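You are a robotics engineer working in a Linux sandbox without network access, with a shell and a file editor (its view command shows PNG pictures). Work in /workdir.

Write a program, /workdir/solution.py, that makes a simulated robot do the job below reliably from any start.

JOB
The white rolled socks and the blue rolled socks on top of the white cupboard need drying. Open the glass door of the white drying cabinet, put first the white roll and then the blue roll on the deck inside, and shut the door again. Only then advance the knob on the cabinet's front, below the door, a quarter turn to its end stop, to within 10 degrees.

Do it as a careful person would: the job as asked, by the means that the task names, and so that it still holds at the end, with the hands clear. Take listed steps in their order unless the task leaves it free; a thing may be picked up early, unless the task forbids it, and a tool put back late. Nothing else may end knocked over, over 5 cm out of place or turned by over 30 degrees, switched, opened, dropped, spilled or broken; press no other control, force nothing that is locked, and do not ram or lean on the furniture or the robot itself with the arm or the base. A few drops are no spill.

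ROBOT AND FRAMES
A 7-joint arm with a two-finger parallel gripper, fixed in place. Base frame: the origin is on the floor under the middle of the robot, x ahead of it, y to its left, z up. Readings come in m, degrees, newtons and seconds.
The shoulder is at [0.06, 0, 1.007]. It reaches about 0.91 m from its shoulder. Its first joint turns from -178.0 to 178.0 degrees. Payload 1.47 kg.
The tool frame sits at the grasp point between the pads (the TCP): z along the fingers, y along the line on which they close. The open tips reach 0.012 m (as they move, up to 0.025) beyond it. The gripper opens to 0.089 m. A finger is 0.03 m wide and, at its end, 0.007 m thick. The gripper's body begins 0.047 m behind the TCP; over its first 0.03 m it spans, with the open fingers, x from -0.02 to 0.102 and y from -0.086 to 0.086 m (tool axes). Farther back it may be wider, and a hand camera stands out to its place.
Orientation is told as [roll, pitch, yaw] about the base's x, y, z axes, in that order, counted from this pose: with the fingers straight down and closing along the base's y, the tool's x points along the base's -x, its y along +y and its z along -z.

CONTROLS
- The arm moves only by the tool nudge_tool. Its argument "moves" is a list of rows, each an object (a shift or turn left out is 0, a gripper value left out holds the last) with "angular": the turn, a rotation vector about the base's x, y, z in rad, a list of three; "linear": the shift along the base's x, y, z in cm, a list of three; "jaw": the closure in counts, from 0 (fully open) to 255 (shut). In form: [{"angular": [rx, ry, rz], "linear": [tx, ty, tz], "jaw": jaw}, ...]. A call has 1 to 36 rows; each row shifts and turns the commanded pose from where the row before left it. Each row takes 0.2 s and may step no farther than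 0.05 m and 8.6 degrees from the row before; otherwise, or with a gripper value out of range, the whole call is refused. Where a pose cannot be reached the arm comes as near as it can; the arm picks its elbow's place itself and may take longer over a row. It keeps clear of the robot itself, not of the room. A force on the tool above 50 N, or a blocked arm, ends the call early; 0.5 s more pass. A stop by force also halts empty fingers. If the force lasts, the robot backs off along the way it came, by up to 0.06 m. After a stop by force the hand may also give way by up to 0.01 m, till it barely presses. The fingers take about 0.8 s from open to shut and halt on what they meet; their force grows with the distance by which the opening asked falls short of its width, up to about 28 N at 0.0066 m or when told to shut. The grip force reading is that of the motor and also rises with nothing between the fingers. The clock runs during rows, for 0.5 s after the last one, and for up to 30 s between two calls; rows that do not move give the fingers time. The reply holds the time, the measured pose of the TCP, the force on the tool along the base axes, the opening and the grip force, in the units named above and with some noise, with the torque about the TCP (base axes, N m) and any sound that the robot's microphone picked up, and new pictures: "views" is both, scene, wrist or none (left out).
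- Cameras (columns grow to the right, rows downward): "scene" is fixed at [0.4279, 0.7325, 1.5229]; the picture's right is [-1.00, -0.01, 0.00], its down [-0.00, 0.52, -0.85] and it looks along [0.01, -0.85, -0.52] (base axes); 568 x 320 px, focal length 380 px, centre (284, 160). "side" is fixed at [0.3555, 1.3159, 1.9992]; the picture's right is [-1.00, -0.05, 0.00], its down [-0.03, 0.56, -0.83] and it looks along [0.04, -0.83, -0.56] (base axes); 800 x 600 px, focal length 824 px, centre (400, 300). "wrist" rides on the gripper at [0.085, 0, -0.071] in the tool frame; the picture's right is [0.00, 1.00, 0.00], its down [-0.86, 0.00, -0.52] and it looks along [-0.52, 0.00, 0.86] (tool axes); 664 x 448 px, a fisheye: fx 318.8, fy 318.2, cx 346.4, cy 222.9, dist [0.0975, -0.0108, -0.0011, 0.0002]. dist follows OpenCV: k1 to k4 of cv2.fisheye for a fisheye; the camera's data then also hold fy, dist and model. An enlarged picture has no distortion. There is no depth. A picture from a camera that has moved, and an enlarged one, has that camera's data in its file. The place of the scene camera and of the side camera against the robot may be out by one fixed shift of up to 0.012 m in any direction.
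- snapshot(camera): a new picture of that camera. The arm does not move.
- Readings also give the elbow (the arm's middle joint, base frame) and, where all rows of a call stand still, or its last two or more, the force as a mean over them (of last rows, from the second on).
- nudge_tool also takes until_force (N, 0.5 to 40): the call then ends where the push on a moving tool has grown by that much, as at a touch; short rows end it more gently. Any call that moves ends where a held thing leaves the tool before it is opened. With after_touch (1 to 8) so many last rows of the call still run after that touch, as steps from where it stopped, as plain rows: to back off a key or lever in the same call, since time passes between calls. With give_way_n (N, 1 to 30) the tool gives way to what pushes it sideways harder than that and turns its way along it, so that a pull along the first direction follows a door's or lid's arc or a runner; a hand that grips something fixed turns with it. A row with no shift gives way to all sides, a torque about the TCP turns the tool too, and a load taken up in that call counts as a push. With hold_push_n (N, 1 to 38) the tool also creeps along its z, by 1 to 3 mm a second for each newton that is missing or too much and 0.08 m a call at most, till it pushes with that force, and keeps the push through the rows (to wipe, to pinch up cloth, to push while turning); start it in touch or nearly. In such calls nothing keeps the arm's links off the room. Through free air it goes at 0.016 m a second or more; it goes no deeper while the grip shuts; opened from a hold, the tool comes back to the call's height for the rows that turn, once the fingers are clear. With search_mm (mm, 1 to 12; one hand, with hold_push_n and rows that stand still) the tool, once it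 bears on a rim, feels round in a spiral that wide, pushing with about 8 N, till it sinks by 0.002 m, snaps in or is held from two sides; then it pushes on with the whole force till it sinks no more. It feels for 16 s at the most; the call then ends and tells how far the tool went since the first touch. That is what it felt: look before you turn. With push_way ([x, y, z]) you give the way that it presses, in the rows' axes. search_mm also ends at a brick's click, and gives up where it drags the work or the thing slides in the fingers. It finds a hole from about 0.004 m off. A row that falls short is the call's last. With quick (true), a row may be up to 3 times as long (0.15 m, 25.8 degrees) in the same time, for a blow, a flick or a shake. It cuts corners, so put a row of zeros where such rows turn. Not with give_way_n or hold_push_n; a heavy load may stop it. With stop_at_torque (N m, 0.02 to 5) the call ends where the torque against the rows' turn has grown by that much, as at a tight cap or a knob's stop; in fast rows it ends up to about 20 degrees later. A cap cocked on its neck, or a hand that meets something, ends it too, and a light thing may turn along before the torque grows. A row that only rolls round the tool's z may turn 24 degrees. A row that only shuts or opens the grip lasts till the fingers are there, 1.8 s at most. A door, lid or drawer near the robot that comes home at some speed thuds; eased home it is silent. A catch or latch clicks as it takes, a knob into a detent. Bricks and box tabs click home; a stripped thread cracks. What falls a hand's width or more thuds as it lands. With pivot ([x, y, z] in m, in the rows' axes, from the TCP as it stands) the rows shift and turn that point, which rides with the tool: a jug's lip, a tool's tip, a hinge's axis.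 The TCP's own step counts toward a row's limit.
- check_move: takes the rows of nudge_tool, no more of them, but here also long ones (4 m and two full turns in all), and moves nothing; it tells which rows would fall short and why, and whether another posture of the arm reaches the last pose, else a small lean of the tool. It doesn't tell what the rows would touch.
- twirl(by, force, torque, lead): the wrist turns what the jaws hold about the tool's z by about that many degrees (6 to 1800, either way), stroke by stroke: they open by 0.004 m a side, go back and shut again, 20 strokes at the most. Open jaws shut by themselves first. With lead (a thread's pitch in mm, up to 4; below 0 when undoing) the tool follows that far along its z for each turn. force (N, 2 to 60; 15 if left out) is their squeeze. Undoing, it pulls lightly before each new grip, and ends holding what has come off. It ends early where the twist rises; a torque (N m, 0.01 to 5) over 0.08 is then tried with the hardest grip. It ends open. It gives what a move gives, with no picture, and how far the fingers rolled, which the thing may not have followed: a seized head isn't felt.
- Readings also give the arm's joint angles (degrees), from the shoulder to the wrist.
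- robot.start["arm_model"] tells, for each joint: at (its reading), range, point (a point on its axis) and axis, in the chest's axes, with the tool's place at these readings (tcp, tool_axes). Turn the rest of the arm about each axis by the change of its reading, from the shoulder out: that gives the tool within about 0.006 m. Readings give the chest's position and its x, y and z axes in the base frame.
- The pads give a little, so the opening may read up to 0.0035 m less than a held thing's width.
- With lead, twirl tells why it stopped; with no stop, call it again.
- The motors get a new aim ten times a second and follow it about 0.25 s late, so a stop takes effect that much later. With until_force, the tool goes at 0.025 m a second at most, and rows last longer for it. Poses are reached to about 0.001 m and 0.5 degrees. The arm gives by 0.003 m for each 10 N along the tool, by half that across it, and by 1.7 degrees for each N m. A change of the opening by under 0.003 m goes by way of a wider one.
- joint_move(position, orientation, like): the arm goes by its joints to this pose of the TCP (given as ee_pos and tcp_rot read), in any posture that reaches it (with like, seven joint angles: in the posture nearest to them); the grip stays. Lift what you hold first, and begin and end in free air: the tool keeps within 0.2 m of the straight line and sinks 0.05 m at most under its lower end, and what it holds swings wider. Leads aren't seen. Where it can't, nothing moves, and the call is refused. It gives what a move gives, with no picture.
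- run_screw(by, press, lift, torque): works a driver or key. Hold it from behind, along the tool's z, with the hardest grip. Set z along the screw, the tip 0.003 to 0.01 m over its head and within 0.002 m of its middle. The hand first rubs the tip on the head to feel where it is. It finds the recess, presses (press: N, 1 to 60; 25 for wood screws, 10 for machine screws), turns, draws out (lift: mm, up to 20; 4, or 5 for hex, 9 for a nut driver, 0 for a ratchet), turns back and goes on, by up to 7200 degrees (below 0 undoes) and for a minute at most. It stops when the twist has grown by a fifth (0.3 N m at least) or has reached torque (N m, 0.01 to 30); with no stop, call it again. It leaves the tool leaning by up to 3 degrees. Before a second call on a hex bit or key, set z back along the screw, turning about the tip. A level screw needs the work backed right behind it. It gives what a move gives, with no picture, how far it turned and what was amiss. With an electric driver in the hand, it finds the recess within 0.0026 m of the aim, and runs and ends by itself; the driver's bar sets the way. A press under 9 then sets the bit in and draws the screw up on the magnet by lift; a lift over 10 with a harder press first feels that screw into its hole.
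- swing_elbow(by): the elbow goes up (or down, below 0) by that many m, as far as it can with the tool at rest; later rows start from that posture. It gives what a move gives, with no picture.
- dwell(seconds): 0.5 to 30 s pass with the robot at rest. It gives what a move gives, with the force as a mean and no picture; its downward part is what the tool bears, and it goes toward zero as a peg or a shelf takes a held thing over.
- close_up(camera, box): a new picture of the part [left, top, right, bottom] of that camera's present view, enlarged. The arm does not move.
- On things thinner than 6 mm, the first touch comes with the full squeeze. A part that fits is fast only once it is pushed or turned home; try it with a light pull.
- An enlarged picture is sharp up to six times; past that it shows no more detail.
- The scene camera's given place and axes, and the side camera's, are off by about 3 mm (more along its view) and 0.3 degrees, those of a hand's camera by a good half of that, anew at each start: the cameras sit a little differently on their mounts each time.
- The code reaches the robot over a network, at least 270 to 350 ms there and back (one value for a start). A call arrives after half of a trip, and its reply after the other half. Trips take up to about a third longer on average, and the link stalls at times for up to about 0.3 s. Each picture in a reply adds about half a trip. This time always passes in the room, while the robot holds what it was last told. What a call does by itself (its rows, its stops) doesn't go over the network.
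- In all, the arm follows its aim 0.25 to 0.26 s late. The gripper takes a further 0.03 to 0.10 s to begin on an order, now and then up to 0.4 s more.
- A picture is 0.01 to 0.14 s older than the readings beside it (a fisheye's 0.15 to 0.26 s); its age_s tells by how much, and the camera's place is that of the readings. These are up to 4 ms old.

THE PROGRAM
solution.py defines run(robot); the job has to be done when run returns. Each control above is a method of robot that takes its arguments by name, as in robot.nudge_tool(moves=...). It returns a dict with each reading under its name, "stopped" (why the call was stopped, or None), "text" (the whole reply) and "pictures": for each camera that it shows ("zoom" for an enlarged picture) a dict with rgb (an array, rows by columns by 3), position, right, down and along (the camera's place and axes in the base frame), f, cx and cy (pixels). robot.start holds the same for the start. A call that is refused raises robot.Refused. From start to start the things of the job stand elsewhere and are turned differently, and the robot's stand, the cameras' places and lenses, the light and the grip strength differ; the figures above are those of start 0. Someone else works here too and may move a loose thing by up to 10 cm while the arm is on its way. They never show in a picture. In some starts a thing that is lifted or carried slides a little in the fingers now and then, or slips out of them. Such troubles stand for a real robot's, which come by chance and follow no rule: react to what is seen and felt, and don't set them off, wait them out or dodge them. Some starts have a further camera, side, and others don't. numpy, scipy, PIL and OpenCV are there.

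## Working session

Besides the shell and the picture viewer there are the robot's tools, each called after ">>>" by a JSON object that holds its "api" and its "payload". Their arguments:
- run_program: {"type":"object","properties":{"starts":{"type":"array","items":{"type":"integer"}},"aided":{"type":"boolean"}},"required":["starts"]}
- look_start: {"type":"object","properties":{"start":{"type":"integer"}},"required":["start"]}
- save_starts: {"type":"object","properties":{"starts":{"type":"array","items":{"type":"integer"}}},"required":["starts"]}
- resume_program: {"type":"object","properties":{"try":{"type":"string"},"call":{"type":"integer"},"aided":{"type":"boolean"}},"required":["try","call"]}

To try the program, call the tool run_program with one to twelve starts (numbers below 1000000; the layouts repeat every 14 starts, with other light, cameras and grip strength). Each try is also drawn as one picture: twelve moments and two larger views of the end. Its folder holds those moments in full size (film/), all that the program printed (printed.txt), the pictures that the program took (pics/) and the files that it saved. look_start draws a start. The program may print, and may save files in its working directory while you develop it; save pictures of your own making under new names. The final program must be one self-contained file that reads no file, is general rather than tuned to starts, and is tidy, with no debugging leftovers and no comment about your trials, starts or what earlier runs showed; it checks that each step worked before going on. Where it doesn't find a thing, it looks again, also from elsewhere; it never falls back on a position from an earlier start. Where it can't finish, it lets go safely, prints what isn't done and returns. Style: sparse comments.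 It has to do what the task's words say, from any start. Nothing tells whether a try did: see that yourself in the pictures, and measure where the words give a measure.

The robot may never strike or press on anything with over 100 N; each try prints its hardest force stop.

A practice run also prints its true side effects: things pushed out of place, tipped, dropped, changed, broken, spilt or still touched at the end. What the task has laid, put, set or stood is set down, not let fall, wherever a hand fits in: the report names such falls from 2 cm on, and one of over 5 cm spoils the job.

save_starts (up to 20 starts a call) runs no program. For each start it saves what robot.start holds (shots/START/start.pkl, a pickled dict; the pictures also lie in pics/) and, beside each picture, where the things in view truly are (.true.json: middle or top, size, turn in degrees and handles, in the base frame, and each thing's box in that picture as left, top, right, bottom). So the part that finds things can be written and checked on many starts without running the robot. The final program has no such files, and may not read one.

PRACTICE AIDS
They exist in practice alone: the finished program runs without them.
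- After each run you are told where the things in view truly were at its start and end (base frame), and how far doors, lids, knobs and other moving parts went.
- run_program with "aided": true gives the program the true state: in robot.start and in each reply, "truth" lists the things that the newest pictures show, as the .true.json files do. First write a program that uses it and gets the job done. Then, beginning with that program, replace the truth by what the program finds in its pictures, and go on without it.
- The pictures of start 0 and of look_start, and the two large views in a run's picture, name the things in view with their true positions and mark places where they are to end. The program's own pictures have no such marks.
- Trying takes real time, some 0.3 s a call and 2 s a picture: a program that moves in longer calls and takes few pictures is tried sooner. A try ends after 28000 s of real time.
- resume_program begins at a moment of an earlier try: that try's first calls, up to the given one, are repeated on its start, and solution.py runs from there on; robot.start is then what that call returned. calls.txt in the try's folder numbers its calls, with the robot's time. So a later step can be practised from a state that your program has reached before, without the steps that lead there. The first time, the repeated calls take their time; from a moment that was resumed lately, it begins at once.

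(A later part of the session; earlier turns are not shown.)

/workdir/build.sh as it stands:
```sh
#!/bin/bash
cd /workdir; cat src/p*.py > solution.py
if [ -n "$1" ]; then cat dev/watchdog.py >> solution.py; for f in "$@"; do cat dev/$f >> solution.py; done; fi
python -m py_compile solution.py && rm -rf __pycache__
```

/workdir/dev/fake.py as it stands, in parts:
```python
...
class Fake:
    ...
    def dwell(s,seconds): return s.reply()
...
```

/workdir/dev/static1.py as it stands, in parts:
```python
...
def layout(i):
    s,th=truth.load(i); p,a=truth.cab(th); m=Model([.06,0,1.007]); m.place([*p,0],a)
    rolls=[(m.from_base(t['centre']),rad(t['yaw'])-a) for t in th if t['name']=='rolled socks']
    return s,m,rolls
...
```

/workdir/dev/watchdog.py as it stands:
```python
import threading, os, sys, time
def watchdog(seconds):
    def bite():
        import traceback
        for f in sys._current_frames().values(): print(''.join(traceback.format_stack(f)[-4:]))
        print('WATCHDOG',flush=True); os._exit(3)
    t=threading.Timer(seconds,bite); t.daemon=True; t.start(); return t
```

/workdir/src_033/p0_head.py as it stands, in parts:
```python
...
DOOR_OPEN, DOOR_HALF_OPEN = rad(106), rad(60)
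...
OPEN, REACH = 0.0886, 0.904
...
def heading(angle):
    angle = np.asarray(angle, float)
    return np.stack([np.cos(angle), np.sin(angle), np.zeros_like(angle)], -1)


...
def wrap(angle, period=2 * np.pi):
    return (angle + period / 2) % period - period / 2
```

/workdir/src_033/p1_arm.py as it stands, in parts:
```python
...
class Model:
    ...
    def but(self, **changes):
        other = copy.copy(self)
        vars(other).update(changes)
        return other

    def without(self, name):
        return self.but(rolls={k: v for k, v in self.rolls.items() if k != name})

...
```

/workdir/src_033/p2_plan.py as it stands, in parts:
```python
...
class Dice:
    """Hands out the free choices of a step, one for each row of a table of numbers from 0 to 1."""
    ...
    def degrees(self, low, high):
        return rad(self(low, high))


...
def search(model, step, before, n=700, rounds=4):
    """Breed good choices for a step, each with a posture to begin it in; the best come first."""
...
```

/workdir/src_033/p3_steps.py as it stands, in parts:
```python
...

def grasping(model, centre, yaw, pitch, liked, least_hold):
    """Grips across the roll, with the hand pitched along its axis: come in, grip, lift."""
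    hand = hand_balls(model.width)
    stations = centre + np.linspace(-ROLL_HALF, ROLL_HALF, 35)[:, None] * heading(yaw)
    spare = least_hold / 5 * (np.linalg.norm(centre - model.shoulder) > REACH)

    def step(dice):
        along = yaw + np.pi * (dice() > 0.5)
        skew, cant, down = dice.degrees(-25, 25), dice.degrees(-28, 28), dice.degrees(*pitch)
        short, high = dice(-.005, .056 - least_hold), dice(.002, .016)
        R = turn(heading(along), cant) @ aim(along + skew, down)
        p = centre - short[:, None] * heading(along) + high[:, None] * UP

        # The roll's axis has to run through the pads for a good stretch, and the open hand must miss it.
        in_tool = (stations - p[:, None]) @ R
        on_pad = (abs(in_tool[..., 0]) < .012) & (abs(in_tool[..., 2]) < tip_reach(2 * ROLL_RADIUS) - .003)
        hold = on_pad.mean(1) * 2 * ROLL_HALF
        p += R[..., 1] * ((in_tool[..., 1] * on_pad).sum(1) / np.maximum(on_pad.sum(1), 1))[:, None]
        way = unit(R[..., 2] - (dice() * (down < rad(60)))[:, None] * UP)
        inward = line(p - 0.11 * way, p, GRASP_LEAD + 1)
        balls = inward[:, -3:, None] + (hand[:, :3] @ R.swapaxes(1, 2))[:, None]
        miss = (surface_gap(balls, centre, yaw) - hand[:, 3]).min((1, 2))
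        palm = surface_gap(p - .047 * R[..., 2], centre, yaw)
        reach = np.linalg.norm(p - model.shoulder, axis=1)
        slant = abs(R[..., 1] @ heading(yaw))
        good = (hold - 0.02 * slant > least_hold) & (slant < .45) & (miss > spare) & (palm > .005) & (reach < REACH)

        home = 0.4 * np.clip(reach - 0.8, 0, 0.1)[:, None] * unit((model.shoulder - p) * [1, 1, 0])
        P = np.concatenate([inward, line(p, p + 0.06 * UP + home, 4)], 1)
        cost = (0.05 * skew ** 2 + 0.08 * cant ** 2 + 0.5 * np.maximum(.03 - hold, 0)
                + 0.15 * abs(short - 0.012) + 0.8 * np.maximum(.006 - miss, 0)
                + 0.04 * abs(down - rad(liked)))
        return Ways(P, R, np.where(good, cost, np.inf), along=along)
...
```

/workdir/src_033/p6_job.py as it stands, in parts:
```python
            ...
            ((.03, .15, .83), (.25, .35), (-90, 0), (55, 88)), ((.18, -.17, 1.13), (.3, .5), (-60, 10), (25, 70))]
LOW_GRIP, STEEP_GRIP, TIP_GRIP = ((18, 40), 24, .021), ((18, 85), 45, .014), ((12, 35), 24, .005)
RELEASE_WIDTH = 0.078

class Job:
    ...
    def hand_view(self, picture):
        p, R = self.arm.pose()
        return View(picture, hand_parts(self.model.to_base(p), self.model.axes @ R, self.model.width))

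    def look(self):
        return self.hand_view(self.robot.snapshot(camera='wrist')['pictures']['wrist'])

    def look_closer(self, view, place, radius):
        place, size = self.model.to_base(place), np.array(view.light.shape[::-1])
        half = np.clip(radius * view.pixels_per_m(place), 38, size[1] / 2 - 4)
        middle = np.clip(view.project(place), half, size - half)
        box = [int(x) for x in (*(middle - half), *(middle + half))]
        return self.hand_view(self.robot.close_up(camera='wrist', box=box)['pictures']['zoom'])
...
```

```bash
cd /workdir; ls runs | tail -30; cat > /tmp/sat.py <<'E'
import glob, numpy as np, sys
from PIL import Image
import collections
res=[]
for d in sorted(glob.glob('runs/033_*')+glob.glob('runs/024_*')):
    fs=sorted(glob.glob(d+'/pics/*wrist.png'))
    s=[]
    for f in fs:
        a=np.asarray(Image.open(f).convert('RGB'))
        s.append((a.min(2)>=250).mean())
    print(d, ' '.join('%d'%(100*x) for x in s))
E
timeout 300 python /tmp/sat.py
```

```text
024_start202
024_start203
024_start204
024_start205
024_start206
024_start207
024_start208
024_start209
024_start210
024_start211
025_start206
026_start206
027_start206
028_start206
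029_start206
030_start206
031_start206
032_start206
033_start296
033_start300
033_start303
033_start304
033_start307
033_start310
033_start314
033_start317
033_start318
033_start321
033_start332
033_start335
runs/024_start200 0 0 0 0 0 0 0 0 0 0 0 0 0 0 0 0 0 0 0 0
runs/024_start201 0 0 0 0 0 0 0 0 0 0 0 0 0 0 0 0 0 0 0 0 0
runs/024_start202 0 0 0 0 0 0 0 0 0 0 0 0 0 0 0 0 0 0 0 0 0
runs/024_start203 0 0 0 0 0 0 0 0 0 0 0 0 0 0 0 0 0 0 0 0
runs/024_start204 0 0 0 0 0 0 0 0 0 0 0 0 0 0 0 0 0 0 0 0 0
runs/024_start205 0 0 1 0 0 0 0 0 0 0 0 0 0 0 0 0 0 0 0 0 0 0 0
runs/024_start206 0 0 0 0 0 0 0 0 0 0 0 0 0 0 0 0
runs/024_start207 0 0 0 0 0 0 0 0 0 0 0 0 0 0 0 0 0 0 0 0
runs/024_start208 0 0 0 0 0 0 0 0 0 0 0 0 0 0 0 0 0 0 0 0 0
runs/024_start209 0 0 0 0 0 0 0 0 0 0 0 0 0 0 0 0 0 0 0 0 0 0 0
runs/024_start210 0 0 0 0 0 0 0 0 0 0 0 0 0 0 0 0 0 0 0 0
runs/024_start211 0 0 0 0 0 0 0 0 0 0 0 0 0
runs/033_start296 0 0 0 0 0 0 0 0 0 0 0 0 0 0 0 0 0 0 0 0 0 0 0 0 0 0 0 0 0
runs/033_start300 0 0 0 0 0 0 0 0 0 0 0 0 0 0 0 0 0 0 0 0 0 0 0 0 0 0 0 0 0 0
runs/033_start303 0 0 0 0 0 0 0 0 0 0 0 0 0 0 0 0 0 0 0 0 0 0 0 0 0 0 0 0 0 0 0
runs/033_start304 1 0 17 5 1 0 0 0 0 2 0 0 0 7 0 5 10 17 3 6 0 1 0 0 0 0 1 1
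runs/033_start307 0 0 0 0 0 0 0 0 0 0 0 0 0 0 0 0 0 0 0 0 0 0 0 0 0 0 0 0 0 0 0 0 0 0
runs/033_start310 0 0 0 0 0 0 0 0 0 0 0 0 0 0 0 0 0 0 0 0 0 0 0 0 0 0 0 0 0
runs/033_start314 0 0 0 0 0 0 0 0 0 0 0 0 0 0 0 0 0 0 0 0 0 0 0 0 0
runs/033_start317 0 0 0 0 0 0 0 0 0 0 0 0 0 0 0 0 0 0 0 0 0 0 0 0 0 0 0 0 0 0 0 0 0 0 0
runs/033_start318 0 0 0 0 0 0 0 0
runs/033_start321 0 0 0 0 0 0 0 0 0 0 0 0 0 0 0 0 0 0 0 0 0 0 0 0 0 0
runs/033_start332 0 0 0 0 0 0 0 0 0 0 0 0 0 0 0 0 0 0 0 0 0 0 0 0 0 0 0
runs/033_start335 0 0 2 0 0 0 0 0 0 0 4 1 0 0 1 0 2 3 0 0 0 0 0 0 0 0 0 0 0 0 0
```

```bash
cd /workdir; python - <<'E'
import re
p='src/p6_job.py'; s=open(p).read()
s=s.replace("""    def look(self):
        return self.hand_view(self.robot.snapshot(camera='wrist')['pictures']['wrist'])
""","""    def look(self):
        \"\"\"A picture by the hand camera, taken anew if its exposure has not settled yet.\"\"\"
        picture = self.robot.snapshot(camera='wrist')['pictures']['wrist']
        if (np.min(picture['rgb'], 2) > 249).mean() > 0.06:
            self.robot.dwell(seconds=0.8)
            picture = self.robot.snapshot(camera='wrist')['pictures']['wrist']
        return self.hand_view(picture)
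""")
s=s.replace("""LOW_GRIP, STEEP_GRIP, TIP_GRIP = ((18, 40), 24, .021), ((18, 85), 45, .014), ((12, 35), 24, .005)
""","""# Grips: the hand's pitch and its liked value, the least hold along the roll, the most slant across it.
LOW_GRIP, STEEP_GRIP, TIP_GRIP = ((18, 40), 24, .021, .32), ((18, 85), 45, .014, .45), ((12, 35), 24, .005, .45)
""")
open(p,'w').write(s)
p='src/p3_steps.py'; s=open(p).read()
s=s.replace("def grasping(model, centre, yaw, pitch, liked, least_hold):","def grasping(model, centre, yaw, pitch, liked, least_hold, most_slant):")
s=s.replace("""        good = (hold - 0.02 * slant > least_hold) & (slant < .45) & (miss > spare) & (palm > .005) & (reach < REACH)
""","""        good = ((hold - 0.02 * slant > least_hold) & (slant < most_slant) & (miss > spare) & (palm > .005)
                & (reach < REACH))
""")
open(p,'w').write(s)
E
cat dev/static1.py | head -30; cat dev/lib.py | head; ./build.sh; cd dev; time OMP_NUM_THREADS=1 OPENBLAS_NUM_THREADS=1 timeout 560 python mc2.py
```

```text
from lib import *
import truth,time
np.set_printoptions(precision=3,suppress=True,linewidth=200)
def layout(i):
    s,th=truth.load(i); p,a=truth.cab(th); m=Model([.06,0,1.007]); m.place([*p,0],a)
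    rolls=[(m.from_base(t['centre']),rad(t['yaw'])-a) for t in th if t['name']=='rolled socks']
    return s,m,rolls
if __name__=='__main__':
  for i in range(14):
    t0=time.time(); s,m,rolls=layout(i); m.rolls=dict(enumerate(rolls))
    if i==0: print(m.to_base(m.tool(rad(s['joint angles']))[0]),s['ee_pos'])
    def rep(m,o):
        w,Q,sc=postures(m,o); return f'{len(w):3d}/{sc[0]*1000:4.0f}' if len(w) else '  ---   '
    out=f'L{i:2d} look '+rep(m,look_options(m,np.array([0,-.17,.93]),(.3,.42),(-45,15),(15,50)))
    out+=' knob '+rep(m.but(width=KNOB_OPENING,knob_in_the_way=False),knob_options(rad(96)))
    for d in (90,100,108):
        md=m.but(door=rad(d)); out+=f'\n    door{d:3d} '+rep(m.but(width=DOOR_WIDTH),door_options(0,rad(d)))
        for k,(c,y) in enumerate(rolls):
            o=grasp_options(md.without(k),c,y,(18,68)); out+=f' | roll{k} {len(o.P):4d} '+rep(md.without(k),cheapest(o,600))
        for dn in (25,40,55):
            R=aim(0,rad(dn)); load=carried(np.array([-.012,0,.008]),R,np.zeros(3),0.)
            out+=f' | deck{dn} '+rep(md.but(load=load,width=.075),deck_options(load,UP@R,True))
    print(out,round(time.time()-t0,1),flush=True)
import sys,glob
sys.path.insert(0,'/workdir')
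exec(''.join(open(f).read() for f in sorted(glob.glob('/workdir/src/p*.py'))))
         -70    -45    -20      0     15     30     45     60     75     88
0.890  steep    low    low    low    low    low    low  steep  steep   hook
0.905   hook    low    low    low    low    low  steep  steep   hook   hook
0.920   roll    low    low    low    low    low  steep  steep   roll   roll
0.930   roll    low    low    low    low    low  steep   roll   roll   roll
0.940   roll   roll  steep  steep  steep  steep   roll   roll      -      -
0.950      -   roll   roll    tip   roll   roll   roll      -      -      -
0.960      -      -      -      -      -      -      -      -      -      -
[(0, ['low', 'low']), (1, ['low', '-']), (2, ['low', 'low']), (3, ['low', 'low']), (4, ['low', 'low']), (5, ['low', 'low']), (6, ['hook', 'low']), (7, ['low', 'low']), (8, ['low', 'low']), (9, ['steep', 'steep']), (10, ['low', 'low']), (11, ['low', 'low']), (12, ['low', 'steep']), (13, ['low', 'low'])]
real	0m33.737s
user	1m1.132s
sys	0m2.626s
```

```bash
cd /workdir/dev; cat > mc3.py <<'E'
from static1 import *
import multiprocessing as mp
def lay(i):
    s,m,rolls=layout(i); out=[]
    for k in (0,1):
        c,y=rolls[k]; mm=m.but(door=DOOR_OPEN,rolls={'o':rolls[1-k],'a':rolls[k]} if k==0 else {'a':rolls[k]})
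        row=f'd{np.linalg.norm(c-m.shoulder):.3f} yaw{np.degrees(wrap(y,np.pi)):4.0f}'
        for sl in (.25,.32,.38,.45):
            st=grasping(mm,c,y,*LOW_GRIP[:3],sl)
            t,Q,sc=search(mm.without('a'),st,mm)
            if len(t):
                w=st(Dice(t[:1])); row+=f' | {sc[0]*1000:4.0f} sl{abs(w.R[0,0][:,1]@heading(y)):.2f}'
            else: row+=' |     ----   '
        out.append(row)
    return i,out
if __name__=='__main__':
    with mp.Pool(2) as p:
        for i,o in p.map(lay,range(14),1): print(f'L{i:2d}',o[0],'  ||  ',o[1])
E
OMP_NUM_THREADS=1 OPENBLAS_NUM_THREADS=1 timeout 560 python mc3.py
```

```text
L 0 d0.585 yaw  43 |   10 sl0.08 |   11 sl0.12 |   10 sl0.03 |    9 sl0.04   ||   d0.623 yaw -45 |   21 sl0.02 |   20 sl0.04 |   22 sl0.06 |   21 sl0.03
L 1 d0.838 yaw  45 |  -10 sl0.20 |    0 sl0.29 |   -1 sl0.37 |    0 sl0.28   ||   d1.032 yaw  -5 |     ----    |     ----    |     ----    |     ----   
L 2 d0.603 yaw -69 |   21 sl0.09 |   21 sl0.03 |   21 sl0.00 |   22 sl0.07   ||   d0.732 yaw  85 |  -22 sl0.10 |     ----    |     ----    |     ----   
L 3 d0.631 yaw  77 |    6 sl0.15 |    5 sl0.13 |    5 sl0.21 |    1 sl0.21   ||   d0.624 yaw  82 |   22 sl0.04 |   21 sl0.01 |   22 sl0.07 |   21 sl0.12
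L 4 d0.583 yaw  68 |   18 sl0.04 |   18 sl0.13 |   19 sl0.10 |   18 sl0.12   ||   d0.728 yaw -37 |   19 sl0.08 |   19 sl0.02 |   20 sl0.07 |   22 sl0.05
L 5 d0.674 yaw  -1 |  -16 sl0.22 |  -13 sl0.30 |  -12 sl0.35 |   -8 sl0.42   ||   d0.582 yaw  82 |   20 sl0.03 |   21 sl0.09 |   21 sl0.09 |   20 sl0.05
L 6 d0.916 yaw  50 |     ----    |     ----    |     ----    |     ----      ||   d0.728 yaw -86 |    8 sl0.16 |    8 sl0.22 |    9 sl0.32 |    9 sl0.22
L 7 d0.639 yaw  -3 |   -8 sl0.17 |   -8 sl0.09 |   -8 sl0.28 |   -8 sl0.15   ||   d0.584 yaw  80 |   11 sl0.14 |   12 sl0.10 |   11 sl0.18 |   11 sl0.07
L 8 d0.773 yaw -19 |   17 sl0.02 |   16 sl0.00 |   16 sl0.04 |   13 sl0.04   ||   d0.644 yaw  19 |   12 sl0.01 |   11 sl0.08 |   10 sl0.09 |   12 sl0.01
L 9 d0.782 yaw  53 |     ----    |     ----    |     ----    |     ----      ||   d0.933 yaw  -3 |   11 sl0.16 |   11 sl0.19 |   12 sl0.16 |   12 sl0.19
L10 d0.738 yaw  60 |   -8 sl0.23 |   -1 sl0.28 |    0 sl0.25 |    1 sl0.33   ||   d0.930 yaw  34 |  -12 sl0.21 |   -9 sl0.22 |     ----    |   -9 sl0.23
L11 d0.603 yaw   3 |   19 sl0.05 |   19 sl0.00 |   19 sl0.05 |   19 sl0.05   ||   d0.599 yaw -26 |   21 sl0.05 |   21 sl0.03 |   20 sl0.05 |   20 sl0.05
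L12 d0.479 yaw -34 |   17 sl0.14 |   12 sl0.16 |   14 sl0.10 |   11 sl0.16   ||   d0.614 yaw   5 |     ----    |  -24 sl0.32 |  -33 sl0.36 |  -27 sl0.40
L13 d0.832 yaw  77 |   -8 sl0.21 |  -12 sl0.31 |  -15 sl0.30 |     ----      ||   d0.937 yaw  15 |   -5 sl0.03 |  -20 sl0.22 |     ----    |   -8 sl0.15
```

```bash
cd /workdir/dev; time OMP_NUM_THREADS=1 OPENBLAS_NUM_THREADS=1 timeout 575 python fake.py "range(1400,1428)" 2>&1 | cut -c1-220
```

```text
1401 [-0.752  0.158] 45 [0.063 0.243] 45 [0.262 0.234] -5 t 177 cpu 19 least 0.006 [0.009 0.204 0.972] n 1 len 2.18 noroute 2 noway 37 Stopped: the blue roll is out of reach. Not done: put the blue roll on the deck; shut
1413 [-0.701  0.208] 45 [0.106 0.301] 77 [0.217 0.155] 15 t 329 cpu 31 least 0.003 [ 0.047 -0.145  0.91 ] n 2 len 4.06 noroute 4 noway 2 
1415 [-0.752  0.158] 45 [0.063 0.243] 45 [0.262 0.234] -5 t 184 cpu 13 least 0.005 [-0.36   0.14   1.108] n 1 len 1.43 noroute 0 noway 37 Stopped: the blue roll is out of reach. Not done: put the blue roll on the deck; s
ok 26 / 28 t 333.492 cpu 23.746 least 0.004 n 2.231 len 3.091 void 0.944 top 1.266 noroute 0.923 noway 1.269 plans 13.731
real	5m49.992s
user	10m47.012s
sys	0m3.802s
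```

```bash
cd /workdir; ./build.sh; cp -r src src_034; grep -n -i "truth\|watchdog\|open(" solution.py; wc -l solution.py
```

```text
1389 solution.py
```

>>> {"api": "run_program", "payload": {"starts": [212,213,214,215,216,217,218,219,220,221,222,223]}}

```text
start 212: the program ran to its end; ended at 457 s after 158 calls; force stops 0; side effects: none; picture: runs/034_start212/film.png
truly, at the start (base frame, m): shoe dryer door middle [0.695, 0.154, 0.985], turned to 0.0 degrees (shut 0.0, open 110.0); rolled socks middle [0.484, 0.391, 0.83], turned -24.0 degrees; rolled socks middle [0.518, 0.542, 0.83], turned 130.0 degrees; shoe dryer knob middle [0.728, 0.101, 0.829], turned to 0.0 degrees (shut 0.0, open 90.0)
truly, at the end (base frame, m): shoe dryer door middle [0.695, 0.155, 0.985], turned to 0.0 degrees (shut 0.0, open 110.0); rolled socks middle [0.808, 0.188, 0.894], turned 30.0 degrees; rolled socks middle [0.715, 0.247, 0.894], turned -126.0 degrees; shoe dryer knob middle [0.728, 0.101, 0.829], turned to 90.0 degrees (shut 0.0, open 90.0)
truly, parts that move: shoe dryer door turns from 0 (shut) to 110 (open) degrees: 0 at the start, 0 to 106 on the way, 0 at the end; shoe dryer knob turns from 0 (shut) to 90 (open) degrees: 0 at the start, 0 to 90 on the way, 90 at the end; top left shoe care cupboard drawer slides from 0 (shut) to 348 (open) mm: 0 at the start, 0 to 0 on the way, 0 at the end; top right shoe care cupboard drawer slides from 0 (shut) to 348 (open) mm: 0 at the start, 0 to 0 on the way, 0 at the end; shoe care cupboard door turns from 0 (shut) to 108 (open) degrees: 0 at the start, 0 to 0 on the way, 0 at the end; shoe dryer fan turns from 0 (shut) to 360 (open) degrees: -0 at the start, -0 to -0 on the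 way, -0 at the end; dampness needle turns from 0 (shut) to 64 (open) degrees: -0 at the start, -0 to -0 on the way, -0 at the end
Both rolls are on the deck, the door is shut and the knob is at its end stop.

start 213: the program ran to its end; ended at 389 s after 134 calls; force stops 0; side effects: none; picture: runs/034_start213/film.png
truly, at the start (base frame, m): shoe dryer door middle [0.651, -0.382, 0.985], turned to 0.0 degrees (shut 0.0, open 110.0); rolled socks middle [0.657, 0.101, 0.83], turned 77.0 degrees; shoe dryer top [0.828, -0.37, 0.864], turned -90.0 degrees; rolled socks middle [0.654, -0.068, 0.83], turned 82.0 degrees; shoe dryer knob middle [0.636, -0.443, 0.829], turned to 0.0 degrees (shut 0.0, open 90.0)
truly, at the end (base frame, m): shoe dryer door middle [0.651, -0.382, 0.985], turned to 0.0 degrees (shut 0.0, open 110.0); rolled socks middle [0.762, -0.446, 0.894], turned 163.0 degrees; rolled socks middle [0.731, -0.346, 0.894], turned 173.0 degrees; shoe dryer knob middle [0.636, -0.443, 0.829], turned to 90.0 degrees (shut 0.0, open 90.0)
truly, parts that move: shoe dryer door turns from 0 (shut) to 110 (open) degrees: 0 at the start, 0 to 106 on the way, 0 at the end; shoe dryer knob turns from 0 (shut) to 90 (open) degrees: 0 at the start, 0 to 90 on the way, 90 at the end; shoe dryer fan turns from 0 (shut) to 360 (open) degrees: -0 at the start, -0 to -0 on the way, 0 at the end; top right shoe care cupboard drawer slides from 0 (shut) to 348 (open) mm: 0 at the start, 0 to 0 on the way, 0 at the end; top left shoe care cupboard drawer slides from 0 (shut) to 348 (open) mm: 0 at the start, 0 to 0 on the way, 0 at the end; dampness needle turns from 0 (shut) to 64 (open) degrees: -0 at the start, -0 to -0 on the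 way, -0 at the end; shoe care cupboard door turns from 0 (shut) to 108 (open) degrees: 0 at the start, 0 to 0 on the way, 0 at the end
Both rolls are on the deck, the door is shut and the knob is at its end stop.

start 214: the program ran to its end; ended at 420 s after 145 calls; force stops 0; side effects: none; picture: runs/034_start214/film.png
truly, at the start (base frame, m): shoe dryer door middle [0.582, 0.501, 0.985], turned to 0.0 degrees (shut 0.0, open 110.0); rolled socks middle [0.3, 0.501, 0.83], turned -22.0 degrees; shoe dryer top [0.57, 0.678, 0.864], turned 0.0 degrees; rolled socks middle [0.324, 0.655, 0.83], turned -127.0 degrees; shoe dryer knob middle [0.643, 0.486, 0.829], turned to 0.0 degrees (shut 0.0, open 90.0)
truly, at the end (base frame, m): shoe dryer door middle [0.582, 0.501, 0.985], turned to 0.0 degrees (shut 0.0, open 110.0); rolled socks middle [0.636, 0.594, 0.894], turned 75.0 degrees; rolled socks middle [0.518, 0.583, 0.894], turned -82.0 degrees; shoe dryer knob middle [0.643, 0.486, 0.829], turned to 90.0 degrees (shut 0.0, open 90.0)
truly, parts that move: shoe dryer door turns from 0 (shut) to 110 (open) degrees: 0 at the start, 0 to 106 on the way, 0 at the end; shoe dryer knob turns from 0 (shut) to 90 (open) degrees: 0 at the start, 0 to 90 on the way, 90 at the end; top right shoe care cupboard drawer slides from 0 (shut) to 348 (open) mm: 0 at the start, 0 to 0 on the way, 0 at the end; top left shoe care cupboard drawer slides from 0 (shut) to 348 (open) mm: 0 at the start, 0 to 0 on the way, 0 at the end; shoe care cupboard door turns from 0 (shut) to 108 (open) degrees: 0 at the start, 0 to 0 on the way, 0 at the end; shoe dryer fan turns from 0 (shut) to 360 (open) degrees: 0 at the start, 0 to 0 on the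 way, 0 at the end; dampness needle turns from 0 (shut) to 64 (open) degrees: -0 at the start, -0 to -0 on the way, -0 at the end
Both rolls are on the deck, the door is shut and the knob is at its end stop.

start 215: the program ran to its end; ended at 401 s after 140 calls; force stops 0; side effects: none; picture: runs/034_start215/film.png
truly, at the start (base frame, m): shoe dryer door middle [0.601, -0.382, 0.985], turned to 0.0 degrees (shut 0.0, open 110.0); rolled socks middle [0.697, -0.133, 0.83], turned -1.0 degrees; shoe dryer top [0.778, -0.37, 0.864], turned -90.0 degrees; rolled socks middle [0.613, 0.036, 0.83], turned -98.0 degrees; shoe dryer knob middle [0.586, -0.443, 0.829], turned to 0.0 degrees (shut 0.0, open 90.0)
truly, at the end (base frame, m): shoe dryer door middle [0.601, -0.382, 0.985], turned to 0.0 degrees (shut 0.0, open 110.0); rolled socks middle [0.698, -0.434, 0.895], turned -14.0 degrees; rolled socks middle [0.706, -0.335, 0.894], turned -13.0 degrees; shoe dryer knob middle [0.586, -0.443, 0.829], turned to 90.0 degrees (shut 0.0, open 90.0)
truly, parts that move: shoe dryer door turns from 0 (shut) to 110 (open) degrees: 0 at the start, 0 to 106.4 on the way, 0 at the end; shoe dryer knob turns from 0 (shut) to 90 (open) degrees: 0 at the start, 0 to 90 on the way, 90 at the end; top right shoe care cupboard drawer slides from 0 (shut) to 348 (open) mm: 0 at the start, 0 to 0 on the way, 0 at the end; top left shoe care cupboard drawer slides from 0 (shut) to 348 (open) mm: 0 at the start, 0 to 0 on the way, 0 at the end; shoe dryer fan turns from 0 (shut) to 360 (open) degrees: -0 at the start, -0 to -0 on the way, -0 at the end; shoe care cupboard door turns from 0 (shut) to 108 (open) degrees: 0 at the start, 0 to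 0 on the way, 0 at the end; dampness needle turns from 0 (shut) to 64 (open) degrees: -0 at the start, -0 to -0 on the way, -0 at the end
Both rolls are on the deck, the door is shut and the knob is at its end stop.

start 216: the program ran to its end; ended at 436 s after 154 calls; force stops 0; side effects: none; picture: runs/034_start216/film.png
truly, at the start (base frame, m): shoe dryer door middle [0.836, 0.225, 0.985], turned to 0.0 degrees (shut 0.0, open 110.0); rolled socks middle [0.775, 0.544, 0.83], turned 95.0 degrees; shoe dryer top [0.953, 0.36, 0.864], turned -45.0 degrees; rolled socks middle [0.501, 0.551, 0.83], turned -41.0 degrees; shoe dryer knob middle [0.869, 0.172, 0.829], turned to 0.0 degrees (shut 0.0, open 90.0)
truly, at the end (base frame, m): shoe dryer door middle [0.836, 0.225, 0.985], turned to 0.0 degrees (shut 0.0, open 110.0); rolled socks middle [0.934, 0.244, 0.895], turned 48.0 degrees; shoe dryer top [0.953, 0.36, 0.864], turned -45.0 degrees; rolled socks middle [0.876, 0.33, 0.894], turned 27.0 degrees; shoe dryer knob middle [0.869, 0.172, 0.829], turned to 90.0 degrees (shut 0.0, open 90.0)
truly, parts that move: shoe dryer door turns from 0 (shut) to 110 (open) degrees: 0 at the start, 0 to 105.6 on the way, 0 at the end; shoe dryer knob turns from 0 (shut) to 90 (open) degrees: 0 at the start, 0 to 90 on the way, 90 at the end; shoe dryer fan turns from 0 (shut) to 360 (open) degrees: -0 at the start, -0 to -0 on the way, -0 at the end; top right shoe care cupboard drawer slides from 0 (shut) to 348 (open) mm: 0 at the start, 0 to 0 on the way, 0 at the end; shoe care cupboard door turns from 0 (shut) to 108 (open) degrees: 0 at the start, 0 to 0 on the way, 0 at the end; top left shoe care cupboard drawer slides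 from 0 (shut) to 348 (open) mm: 0 at the start, 0 to 0 on the way, 0 at the end; dampness needle turns from 0 (shut) to 64 (open) degrees: -0 at the start, -0 to -0 on the way, -0 at the end
Both rolls are on the deck, the door is shut and the knob is at its end stop.

start 217: the program ran to its end; ended at 440 s after 153 calls; force stops 0; side effects: none; picture: runs/034_start217/film.png
truly, at the start (base frame, m): shoe dryer door middle [0.532, 0.451, 0.985], turned to 0.0 degrees (shut 0.0, open 110.0); rolled socks middle [0.122, 0.611, 0.83], turned 87.0 degrees; rolled socks middle [0.019, 0.555, 0.83], turned -10.0 degrees; shoe dryer knob middle [0.593, 0.436, 0.829], turned to 0.0 degrees (shut 0.0, open 90.0)
truly, at the end (base frame, m): shoe dryer door middle [0.532, 0.451, 0.985], turned to 0.0 degrees (shut 0.0, open 110.0); rolled socks middle [0.577, 0.545, 0.894], turned 80.0 degrees; rolled socks middle [0.458, 0.534, 0.894], turned -73.0 degrees; shoe dryer knob middle [0.593, 0.436, 0.829], turned to 90.0 degrees (shut 0.0, open 90.0)
truly, parts that move: shoe dryer door turns from 0 (shut) to 110 (open) degrees: 0 at the start, 0 to 106.3 on the way, 0 at the end; shoe dryer knob turns from 0 (shut) to 90 (open) degrees: 0 at the start, 0 to 90 on the way, 90 at the end; shoe care cupboard door turns from 0 (shut) to 108 (open) degrees: 0 at the start, 0 to 0 on the way, 0 at the end; top right shoe care cupboard drawer slides from 0 (shut) to 348 (open) mm: 0 at the start, 0 to 0 on the way, 0 at the end; top left shoe care cupboard drawer slides from 0 (shut) to 348 (open) mm: 0 at the start, 0 to 0 on the way, 0 at the end; shoe dryer fan turns from 0 (shut) to 360 (open) degrees: 0 at the start, 0 to 0 on the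 way, 0 at the end; dampness needle turns from 0 (shut) to 64 (open) degrees: -0 at the start, -0 to -0 on the way, -0 at the end
Both rolls are on the deck, the door is shut and the knob is at its end stop.

start 218: the program ran to its end; ended at 390 s after 137 calls; force stops 0; side effects: none; picture: runs/034_start218/film.png
truly, at the start (base frame, m): shoe dryer door middle [0.651, -0.432, 0.985], turned to 0.0 degrees (shut 0.0, open 110.0); rolled socks middle [0.799, -0.141, 0.83], turned 161.0 degrees; rolled socks middle [0.679, -0.012, 0.83], turned -161.0 degrees; shoe dryer knob middle [0.636, -0.493, 0.829], turned to 0.0 degrees (shut 0.0, open 90.0)
truly, at the end (base frame, m): shoe dryer door middle [0.651, -0.432, 0.985], turned to 0.0 degrees (shut 0.0, open 110.0); rolled socks middle [0.729, -0.489, 0.894], turned 161.0 degrees; shoe dryer top [0.828, -0.42, 0.864], turned -90.0 degrees; rolled socks middle [0.756, -0.376, 0.894], turned -166.0 degrees; shoe dryer knob middle [0.636, -0.493, 0.829], turned to 90.0 degrees (shut 0.0, open 90.0)
truly, parts that move: shoe dryer door turns from 0 (shut) to 110 (open) degrees: 0 at the start, 0 to 106 on the way, 0 at the end; shoe dryer knob turns from 0 (shut) to 90 (open) degrees: 0 at the start, 0 to 90 on the way, 90 at the end; shoe dryer fan turns from 0 (shut) to 360 (open) degrees: -0 at the start, -0 to -0 on the way, -0 at the end; top right shoe care cupboard drawer slides from 0 (shut) to 348 (open) mm: 0 at the start, 0 to 0 on the way, 0 at the end; top left shoe care cupboard drawer slides from 0 (shut) to 348 (open) mm: 0 at the start, 0 to 0 on the way, 0 at the end; shoe care cupboard door turns from 0 (shut) to 108 (open) degrees: 0 at the start, 0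 to 0 on the way, 0 at the end; dampness needle turns from 0 (shut) to 64 (open) degrees: -0 at the start, -0 to -0 on the way, -0 at the end
Both rolls are on the deck, the door is shut and the knob is at its end stop.

start 219: the program ran to its end; ended at 336 s after 115 calls; force stops 0; side effects: none; picture: runs/034_start219/film.png
truly, at the start (base frame, m): shoe dryer door middle [0.836, 0.225, 0.985], turned to 0.0 degrees (shut 0.0, open 110.0); rolled socks middle [0.59, 0.547, 0.83], turned -82.0 degrees; rolled socks middle [0.732, 0.623, 0.83], turned -138.0 degrees; shoe dryer knob middle [0.869, 0.172, 0.829], turned to 0.0 degrees (shut 0.0, open 90.0)
truly, at the end (base frame, m): shoe dryer door middle [0.546, 0.256, 0.985], turned to 106.5 degrees (shut 0.0, open 110.0); rolled socks middle [0.938, 0.253, 0.894], turned -155.0 degrees; shoe dryer top [0.953, 0.359, 0.864], turned -45.0 degrees; rolled socks middle [0.669, 0.719, 0.831], turned -137.0 degrees; shoe dryer knob middle [0.869, 0.172, 0.829], turned to 0.0 degrees (shut 0.0, open 90.0)
truly, parts that move: shoe dryer door turns from 0 (shut) to 110 (open) degrees: 0 at the start, 0 to 106.5 on the way, 106.5 at the end; shoe dryer knob turns from 0 (shut) to 90 (open) degrees: 0 at the start, 0 to 0 on the way, 0 at the end; top left shoe care cupboard drawer slides from 0 (shut) to 348 (open) mm: 0 at the start, 0 to 0 on the way, 0 at the end; shoe care cupboard door turns from 0 (shut) to 108 (open) degrees: 0 at the start, 0 to 0 on the way, 0 at the end; top right shoe care cupboard drawer slides from 0 (shut) to 348 (open) mm: 0 at the start, 0 to 0 on the way, 0 at the end; shoe dryer fan turns from 0 (shut) to 360 (open) degrees: 0 at the start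, 0 to 0 on the way, 0 at the end; dampness needle turns from 0 (shut) to 64 (open) degrees: -0 at the start, -0 to -0 on the way, -0 at the end
Stopped: the blue roll is not to be seen. Not done: put the blue roll on the deck; shut the door; turn the knob.

start 220: the program ran to its end; ended at 475 s after 168 calls; force stops 0; side effects: none; picture: runs/034_start220/film.png
truly, at the start (base frame, m): shoe dryer door middle [0.836, 0.225, 0.985], turned to 0.0 degrees (shut 0.0, open 110.0); rolled socks middle [0.498, 0.567, 0.83], turned -75.0 degrees; rolled socks middle [0.716, 0.635, 0.83], turned 79.0 degrees; shoe dryer knob middle [0.869, 0.172, 0.829], turned to 0.0 degrees (shut 0.0, open 90.0)
truly, at the end (base frame, m): shoe dryer door middle [0.836, 0.225, 0.985], turned to 0.0 degrees (shut 0.0, open 110.0); rolled socks middle [0.918, 0.256, 0.894], turned -145.0 degrees; rolled socks middle [0.825, 0.345, 0.894], turned 65.0 degrees; shoe dryer knob middle [0.869, 0.172, 0.829], turned to 90.0 degrees (shut 0.0, open 90.0)
truly, parts that move: shoe dryer door turns from 0 (shut) to 110 (open) degrees: 0 at the start, 0 to 105.8 on the way, 0 at the end; shoe dryer knob turns from 0 (shut) to 90 (open) degrees: 0 at the start, 0 to 90 on the way, 90 at the end; shoe dryer fan turns from 0 (shut) to 360 (open) degrees: -0 at the start, -0 to -0 on the way, -0 at the end; top right shoe care cupboard drawer slides from 0 (shut) to 348 (open) mm: 0 at the start, 0 to 0 on the way, 0 at the end; top left shoe care cupboard drawer slides from 0 (shut) to 348 (open) mm: 0 at the start, 0 to 0 on the way, 0 at the end; shoe care cupboard door turns from 0 (shut) to 108 (open) degrees: 0 at the start, 0 to 0 on the way, 0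 at the end; dampness needle turns from 0 (shut) to 64 (open) degrees: -0 at the start, -0 to -0 on the way, -0 at the end
Both rolls are on the deck, the door is shut and the knob is at its end stop.

start 221: the program ran to its end; ended at 419 s after 142 calls; force stops 0; side effects: none; picture: runs/034_start221/film.png
truly, at the start (base frame, m): shoe dryer door middle [0.601, -0.432, 0.985], turned to 0.0 degrees (shut 0.0, open 110.0); rolled socks middle [0.629, 0.091, 0.83], turned 3.0 degrees; shoe dryer top [0.778, -0.42, 0.864], turned -90.0 degrees; rolled socks middle [0.628, -0.07, 0.83], turned -26.0 degrees; shoe dryer knob middle [0.586, -0.493, 0.829], turned to 0.0 degrees (shut 0.0, open 90.0)
truly, at the end (base frame, m): shoe dryer door middle [0.6, -0.432, 0.985], turned to 0.0 degrees (shut 0.0, open 110.0); rolled socks middle [0.688, -0.484, 0.894], turned -17.0 degrees; rolled socks middle [0.693, -0.393, 0.895], turned -10.0 degrees; shoe dryer knob middle [0.586, -0.493, 0.829], turned to 90.0 degrees (shut 0.0, open 90.0)
truly, parts that move: shoe dryer door turns from 0 (shut) to 110 (open) degrees: 0 at the start, 0 to 105.8 on the way, 0 at the end; shoe dryer knob turns from 0 (shut) to 90 (open) degrees: 0 at the start, 0 to 90 on the way, 90 at the end; top right shoe care cupboard drawer slides from 0 (shut) to 348 (open) mm: 0 at the start, 0 to 0 on the way, 0 at the end; top left shoe care cupboard drawer slides from 0 (shut) to 348 (open) mm: 0 at the start, 0 to 0 on the way, 0 at the end; shoe dryer fan turns from 0 (shut) to 360 (open) degrees: -0 at the start, -0 to -0 on the way, -0 at the end; dampness needle turns from 0 (shut) to 64 (open) degrees: -0 at the start, -0 to -0 on the way, -0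 at the end; shoe care cupboard door turns from 0 (shut) to 108 (open) degrees: 0 at the start, 0 to 0 on the way, 0 at the end
Both rolls are on the deck, the door is shut and the knob is at its end stop.

start 222: the program ran to its end; ended at 537 s after 181 calls; force stops 0; side effects: none; picture: runs/034_start222/film.png
truly, at the start (base frame, m): shoe dryer door middle [0.695, -0.128, 0.985], turned to 0.0 degrees (shut 0.0, open 110.0); rolled socks middle [0.439, 0.234, 0.83], turned 11.0 degrees; shoe dryer top [0.812, 0.006, 0.864], turned -45.0 degrees; rolled socks middle [0.629, 0.147, 0.83], turned 50.0 degrees; shoe dryer knob middle [0.728, -0.181, 0.829], turned to 0.0 degrees (shut 0.0, open 90.0)
truly, at the end (base frame, m): shoe dryer door middle [0.695, -0.128, 0.985], turned to 0.0 degrees (shut 0.0, open 110.0); rolled socks middle [0.781, -0.106, 0.894], turned 46.0 degrees; rolled socks middle [0.73, -0.025, 0.894], turned -142.0 degrees; shoe dryer knob middle [0.728, -0.181, 0.829], turned to 90.0 degrees (shut 0.0, open 90.0)
truly, parts that move: shoe dryer door turns from 0 (shut) to 110 (open) degrees: 0 at the start, 0 to 105.6 on the way, 0 at the end; shoe dryer knob turns from 0 (shut) to 90 (open) degrees: 0 at the start, 0 to 90 on the way, 90 at the end; top right shoe care cupboard drawer slides from 0 (shut) to 348 (open) mm: 0 at the start, 0 to 0 on the way, 0 at the end; shoe care cupboard door turns from 0 (shut) to 108 (open) degrees: 0 at the start, 0 to 0 on the way, 0 at the end; shoe dryer fan turns from 0 (shut) to 360 (open) degrees: -0 at the start, -0 to -0 on the way, -0 at the end; top left shoe care cupboard drawer slides from 0 (shut) to 348 (open) mm: 0 at the start, 0 to 0 on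 the way, 0 at the end; dampness needle turns from 0 (shut) to 64 (open) degrees: -0 at the start, -0 to -0 on the way, -0 at the end
Both rolls are on the deck, the door is shut and the knob is at its end stop.

start 223: the program ran to its end; ended at 482 s after 178 calls; force stops 0; side effects: none; picture: runs/034_start223/film.png
truly, at the start (base frame, m): shoe dryer door middle [0.836, 0.225, 0.985], turned to 0.0 degrees (shut 0.0, open 110.0); rolled socks middle [0.565, 0.637, 0.83], turned 122.0 degrees; rolled socks middle [0.746, 0.613, 0.83], turned -119.0 degrees; shoe dryer knob middle [0.869, 0.172, 0.829], turned to 0.0 degrees (shut 0.0, open 90.0)
truly, at the end (base frame, m): shoe dryer door middle [0.836, 0.225, 0.985], turned to 0.0 degrees (shut 0.0, open 110.0); rolled socks middle [0.934, 0.241, 0.894], turned 30.0 degrees; shoe dryer top [0.953, 0.36, 0.864], turned -45.0 degrees; rolled socks middle [0.865, 0.316, 0.894], turned -124.0 degrees; shoe dryer knob middle [0.869, 0.172, 0.829], turned to 90.0 degrees (shut 0.0, open 90.0)
truly, parts that move: shoe dryer door turns from 0 (shut) to 110 (open) degrees: 0 at the start, 0 to 106.3 on the way, 0 at the end; shoe dryer knob turns from 0 (shut) to 90 (open) degrees: 0 at the start, 0 to 90 on the way, 90 at the end; shoe dryer fan turns from 0 (shut) to 360 (open) degrees: -0 at the start, -0 to -0 on the way, 0 at the end; top right shoe care cupboard drawer slides from 0 (shut) to 348 (open) mm: 0 at the start, 0 to 0 on the way, 0 at the end; top left shoe care cupboard drawer slides from 0 (shut) to 348 (open) mm: 0 at the start, 0 to 0 on the way, 0 at the end; shoe care cupboard door turns from 0 (shut) to 108 (open) degrees: 0 at the start, 0 to 0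 on the way, 0 at the end; dampness needle turns from 0 (shut) to 64 (open) degrees: -0 at the start, -0 to -0 on the way, -0 at the end
Both rolls are on the deck, the door is shut and the knob is at its end stop.
```

View /workdir/runs/034_start219/film.png

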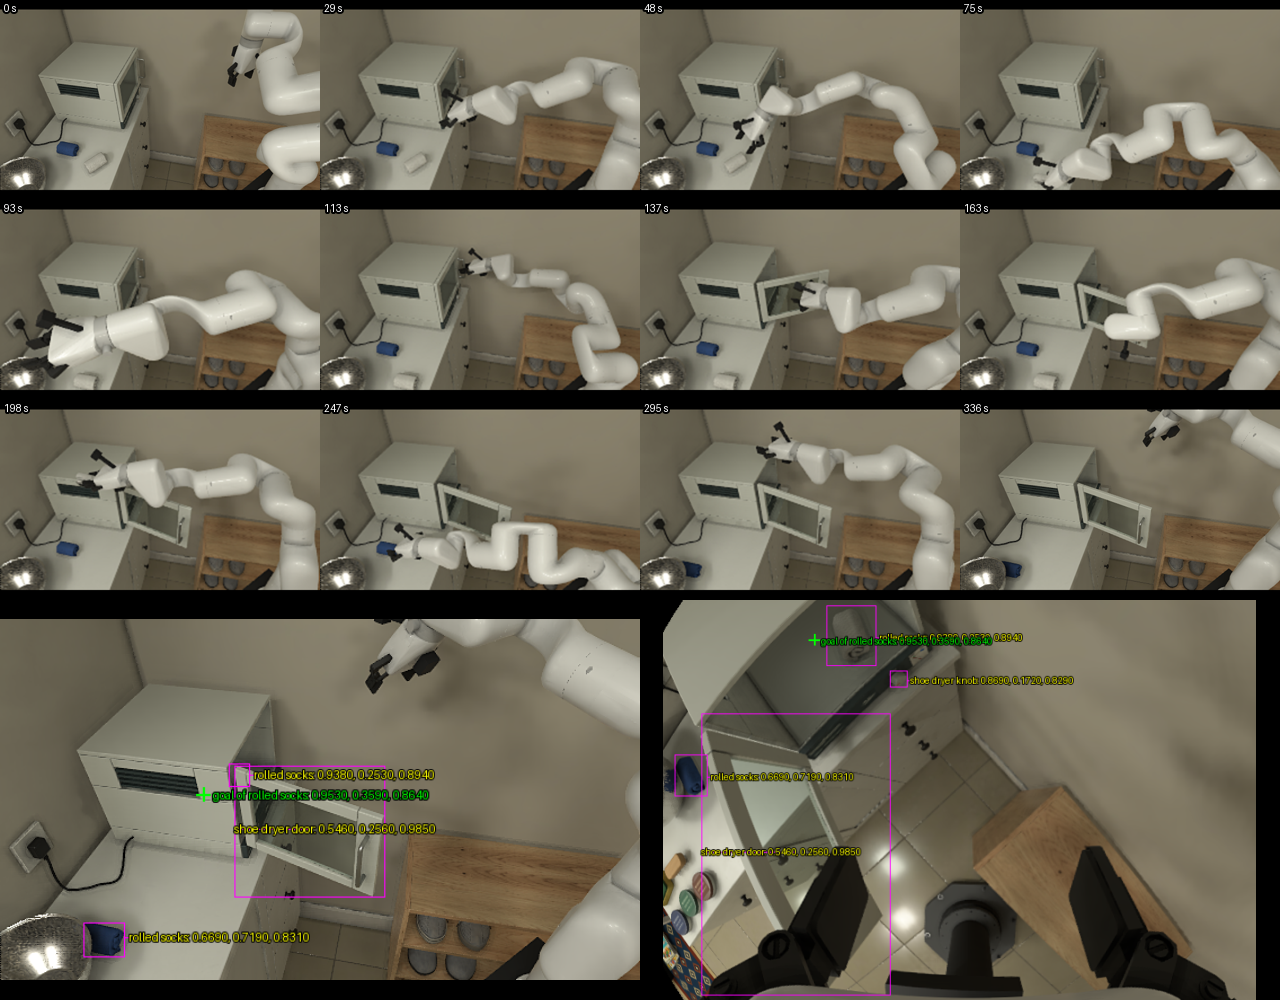

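```bash
cd /workdir/runs/034_start219; ls . pics film; cut -c1-170 calls.txt | sed -n 1,130p; cat /tmp/crop.py
```

```text
.:
calls.txt
film
film.png
pics
printed.txt
solution.py

film:
00_0s.png
01_29s.png
02_48s.png
03_75s.png
04_93s.png
05_113s.png
06_137s.png
07_163s.png
08_198s.png
09_247s.png
10_295s.png
11_336s.png

pics:
000_scene.json
000_scene.png
000_side.json
000_side.png
000_wrist.json
000_wrist.png
007_wrist.json
007_wrist.png
011_wrist.json
011_wrist.png
012_zoom.json
012_zoom.png
013_wrist.json
013_wrist.png
014_zoom.json
014_zoom.png
020_wrist.json
020_wrist.png
022_zoom.json
022_zoom.png
025_wrist.json
025_wrist.png
040_wrist.json
040_wrist.png
041_zoom.json
041_zoom.png
051_wrist.json
051_wrist.png
064_wrist.json
064_wrist.png
071_wrist.json
071_wrist.png
082_wrist.json
082_wrist.png
088_wrist.json
088_wrist.png
089_zoom.json
089_zoom.png
092_wrist.json
092_wrist.png
107_wrist.json
107_wrist.png
108_zoom.json
108_zoom.png
114_wrist.json
114_wrist.png
115_zoom.json
115_zoom.png
118_wrist.json
118_wrist.png
120_wrist.json
120_wrist.png
124_wrist.json
124_wrist.png
127_wrist.json
127_wrist.png
132_wrist.json
132_wrist.png
133_zoom.json
133_zoom.png
139_wrist.json
139_wrist.png
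143_wrist.json
143_wrist.png
146_wrist.json
146_wrist.png
1 11.0 s nudge_tool
2 15.9 s nudge_tool
3 20.8 s nudge_tool
4 22.9 s nudge_tool
5 23.2 s snapshot
6 29.1 s nudge_tool
7 31.6 s nudge_tool
8 32.0 s snapshot
9 33.1 s close_up
10 33.8 s snapshot
11 34.4 s close_up
12 36.7 s nudge_tool
13 42.6 s nudge_tool
14 47.4 s nudge_tool
15 47.8 s snapshot
16 48.9 s close_up
17 54.0 s nudge_tool
18 54.3 s snapshot
19 56.6 s nudge_tool
20 58.3 s nudge_tool
21 64.3 s nudge_tool
22 69.3 s nudge_tool
23 71.2 s nudge_tool
24 74.9 s nudge_tool
25 77.0 s nudge_tool
26 78.6 s dwell
27 80.1 s nudge_tool
28 82.1 s nudge_tool
29 82.5 s snapshot
30 83.5 s close_up
31 86.1 s nudge_tool
32 93.1 s nudge_tool
33 98.8 s nudge_tool
34 104.4 s nudge_tool
35 107.9 s nudge_tool
36 108.2 s snapshot
37 112.6 s nudge_tool
38 114.1 s nudge_tool
39 116.7 s nudge_tool
40 119.4 s nudge_tool
41 122.0 s nudge_tool
42 124.7 s nudge_tool
43 126.1 s nudge_tool
44 128.0 s nudge_tool
45 129.4 s nudge_tool
46 129.8 s snapshot
47 131.0 s nudge_tool
48 137.3 s nudge_tool
49 142.3 s nudge_tool
50 146.9 s nudge_tool
51 147.3 s snapshot
52 150.9 s nudge_tool
53 152.3 s nudge_tool
54 155.0 s nudge_tool
55 157.7 s nudge_tool
56 160.4 s nudge_tool
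57 161.8 s nudge_tool
58 163.3 s nudge_tool
59 164.8 s nudge_tool
60 165.1 s snapshot
61 166.9 s nudge_tool
62 172.8 s nudge_tool
63 177.8 s nudge_tool
64 181.4 s nudge_tool
65 181.7 s snapshot
66 182.8 s close_up
67 187.9 s nudge_tool
68 188.2 s snapshot
69 190.5 s nudge_tool
70 192.1 s nudge_tool
71 198.1 s nudge_tool
72 202.7 s nudge_tool
73 207.4 s nudge_tool
74 209.4 s nudge_tool
75 216.3 s nudge_tool
76 218.5 s nudge_tool
77 220.1 s dwell
78 221.6 s nudge_tool
79 224.4 s nudge_tool
80 224.7 s snapshot
81 225.9 s close_up
82 227.7 s nudge_tool
83 234.3 s nudge_tool
84 239.3 s nudge_tool
85 245.8 s nudge_tool
86 246.1 s snapshot
87 246.8 s close_up
88 251.9 s nudge_tool
89 252.2 s snapshot
90 254.3 s nudge_tool
91 254.7 s snapshot
92 260.4 s nudge_tool
93 263.4 s nudge_tool
94 263.8 s snapshot
95 269.5 s nudge_tool
96 272.5 s nudge_tool
97 272.8 s snapshot
98 279.2 s nudge_tool
99 284.9 s nudge_tool
100 287.3 s nudge_tool
101 287.7 s snapshot
102 288.4 s close_up
103 294.8 s nudge_tool
104 300.4 s nudge_tool
105 305.2 s nudge_tool
106 308.1 s nudge_tool
107 308.4 s snapshot
108 314.1 s nudge_tool
109 317.8 s nudge_tool
110 318.1 s snapshot
111 323.8 s nudge_tool
112 327.1 s nudge_tool
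113 327.4 s snapshot
114 333.2 s nudge_tool
115 335.5 s nudge_tool
from PIL import Image,ImageDraw
import sys
d=sys.argv[1]; fs=sys.argv[2:]
W=Image.new('RGB',(664*3,448*((len(fs)+2)//3)))
for i,f in enumerate(fs):
    im=Image.open(f'{d}/pics/{f}.png').convert('RGB').resize((664,448)); ImageDraw.Draw(im).text((10,10),f,fill=(255,255,0)); W.paste(im,(664*(i%3),448*(i//3)))
W.resize((W.width*3//4,W.height*3//4)).save('/workdir/t.png')
```

```bash
cd /workdir; python /tmp/crop.py runs/034_start219 114_wrist 115_zoom 118_wrist 120_wrist 124_wrist 127_wrist 132_wrist 133_zoom 139_wrist
```

```text
(no output)
```

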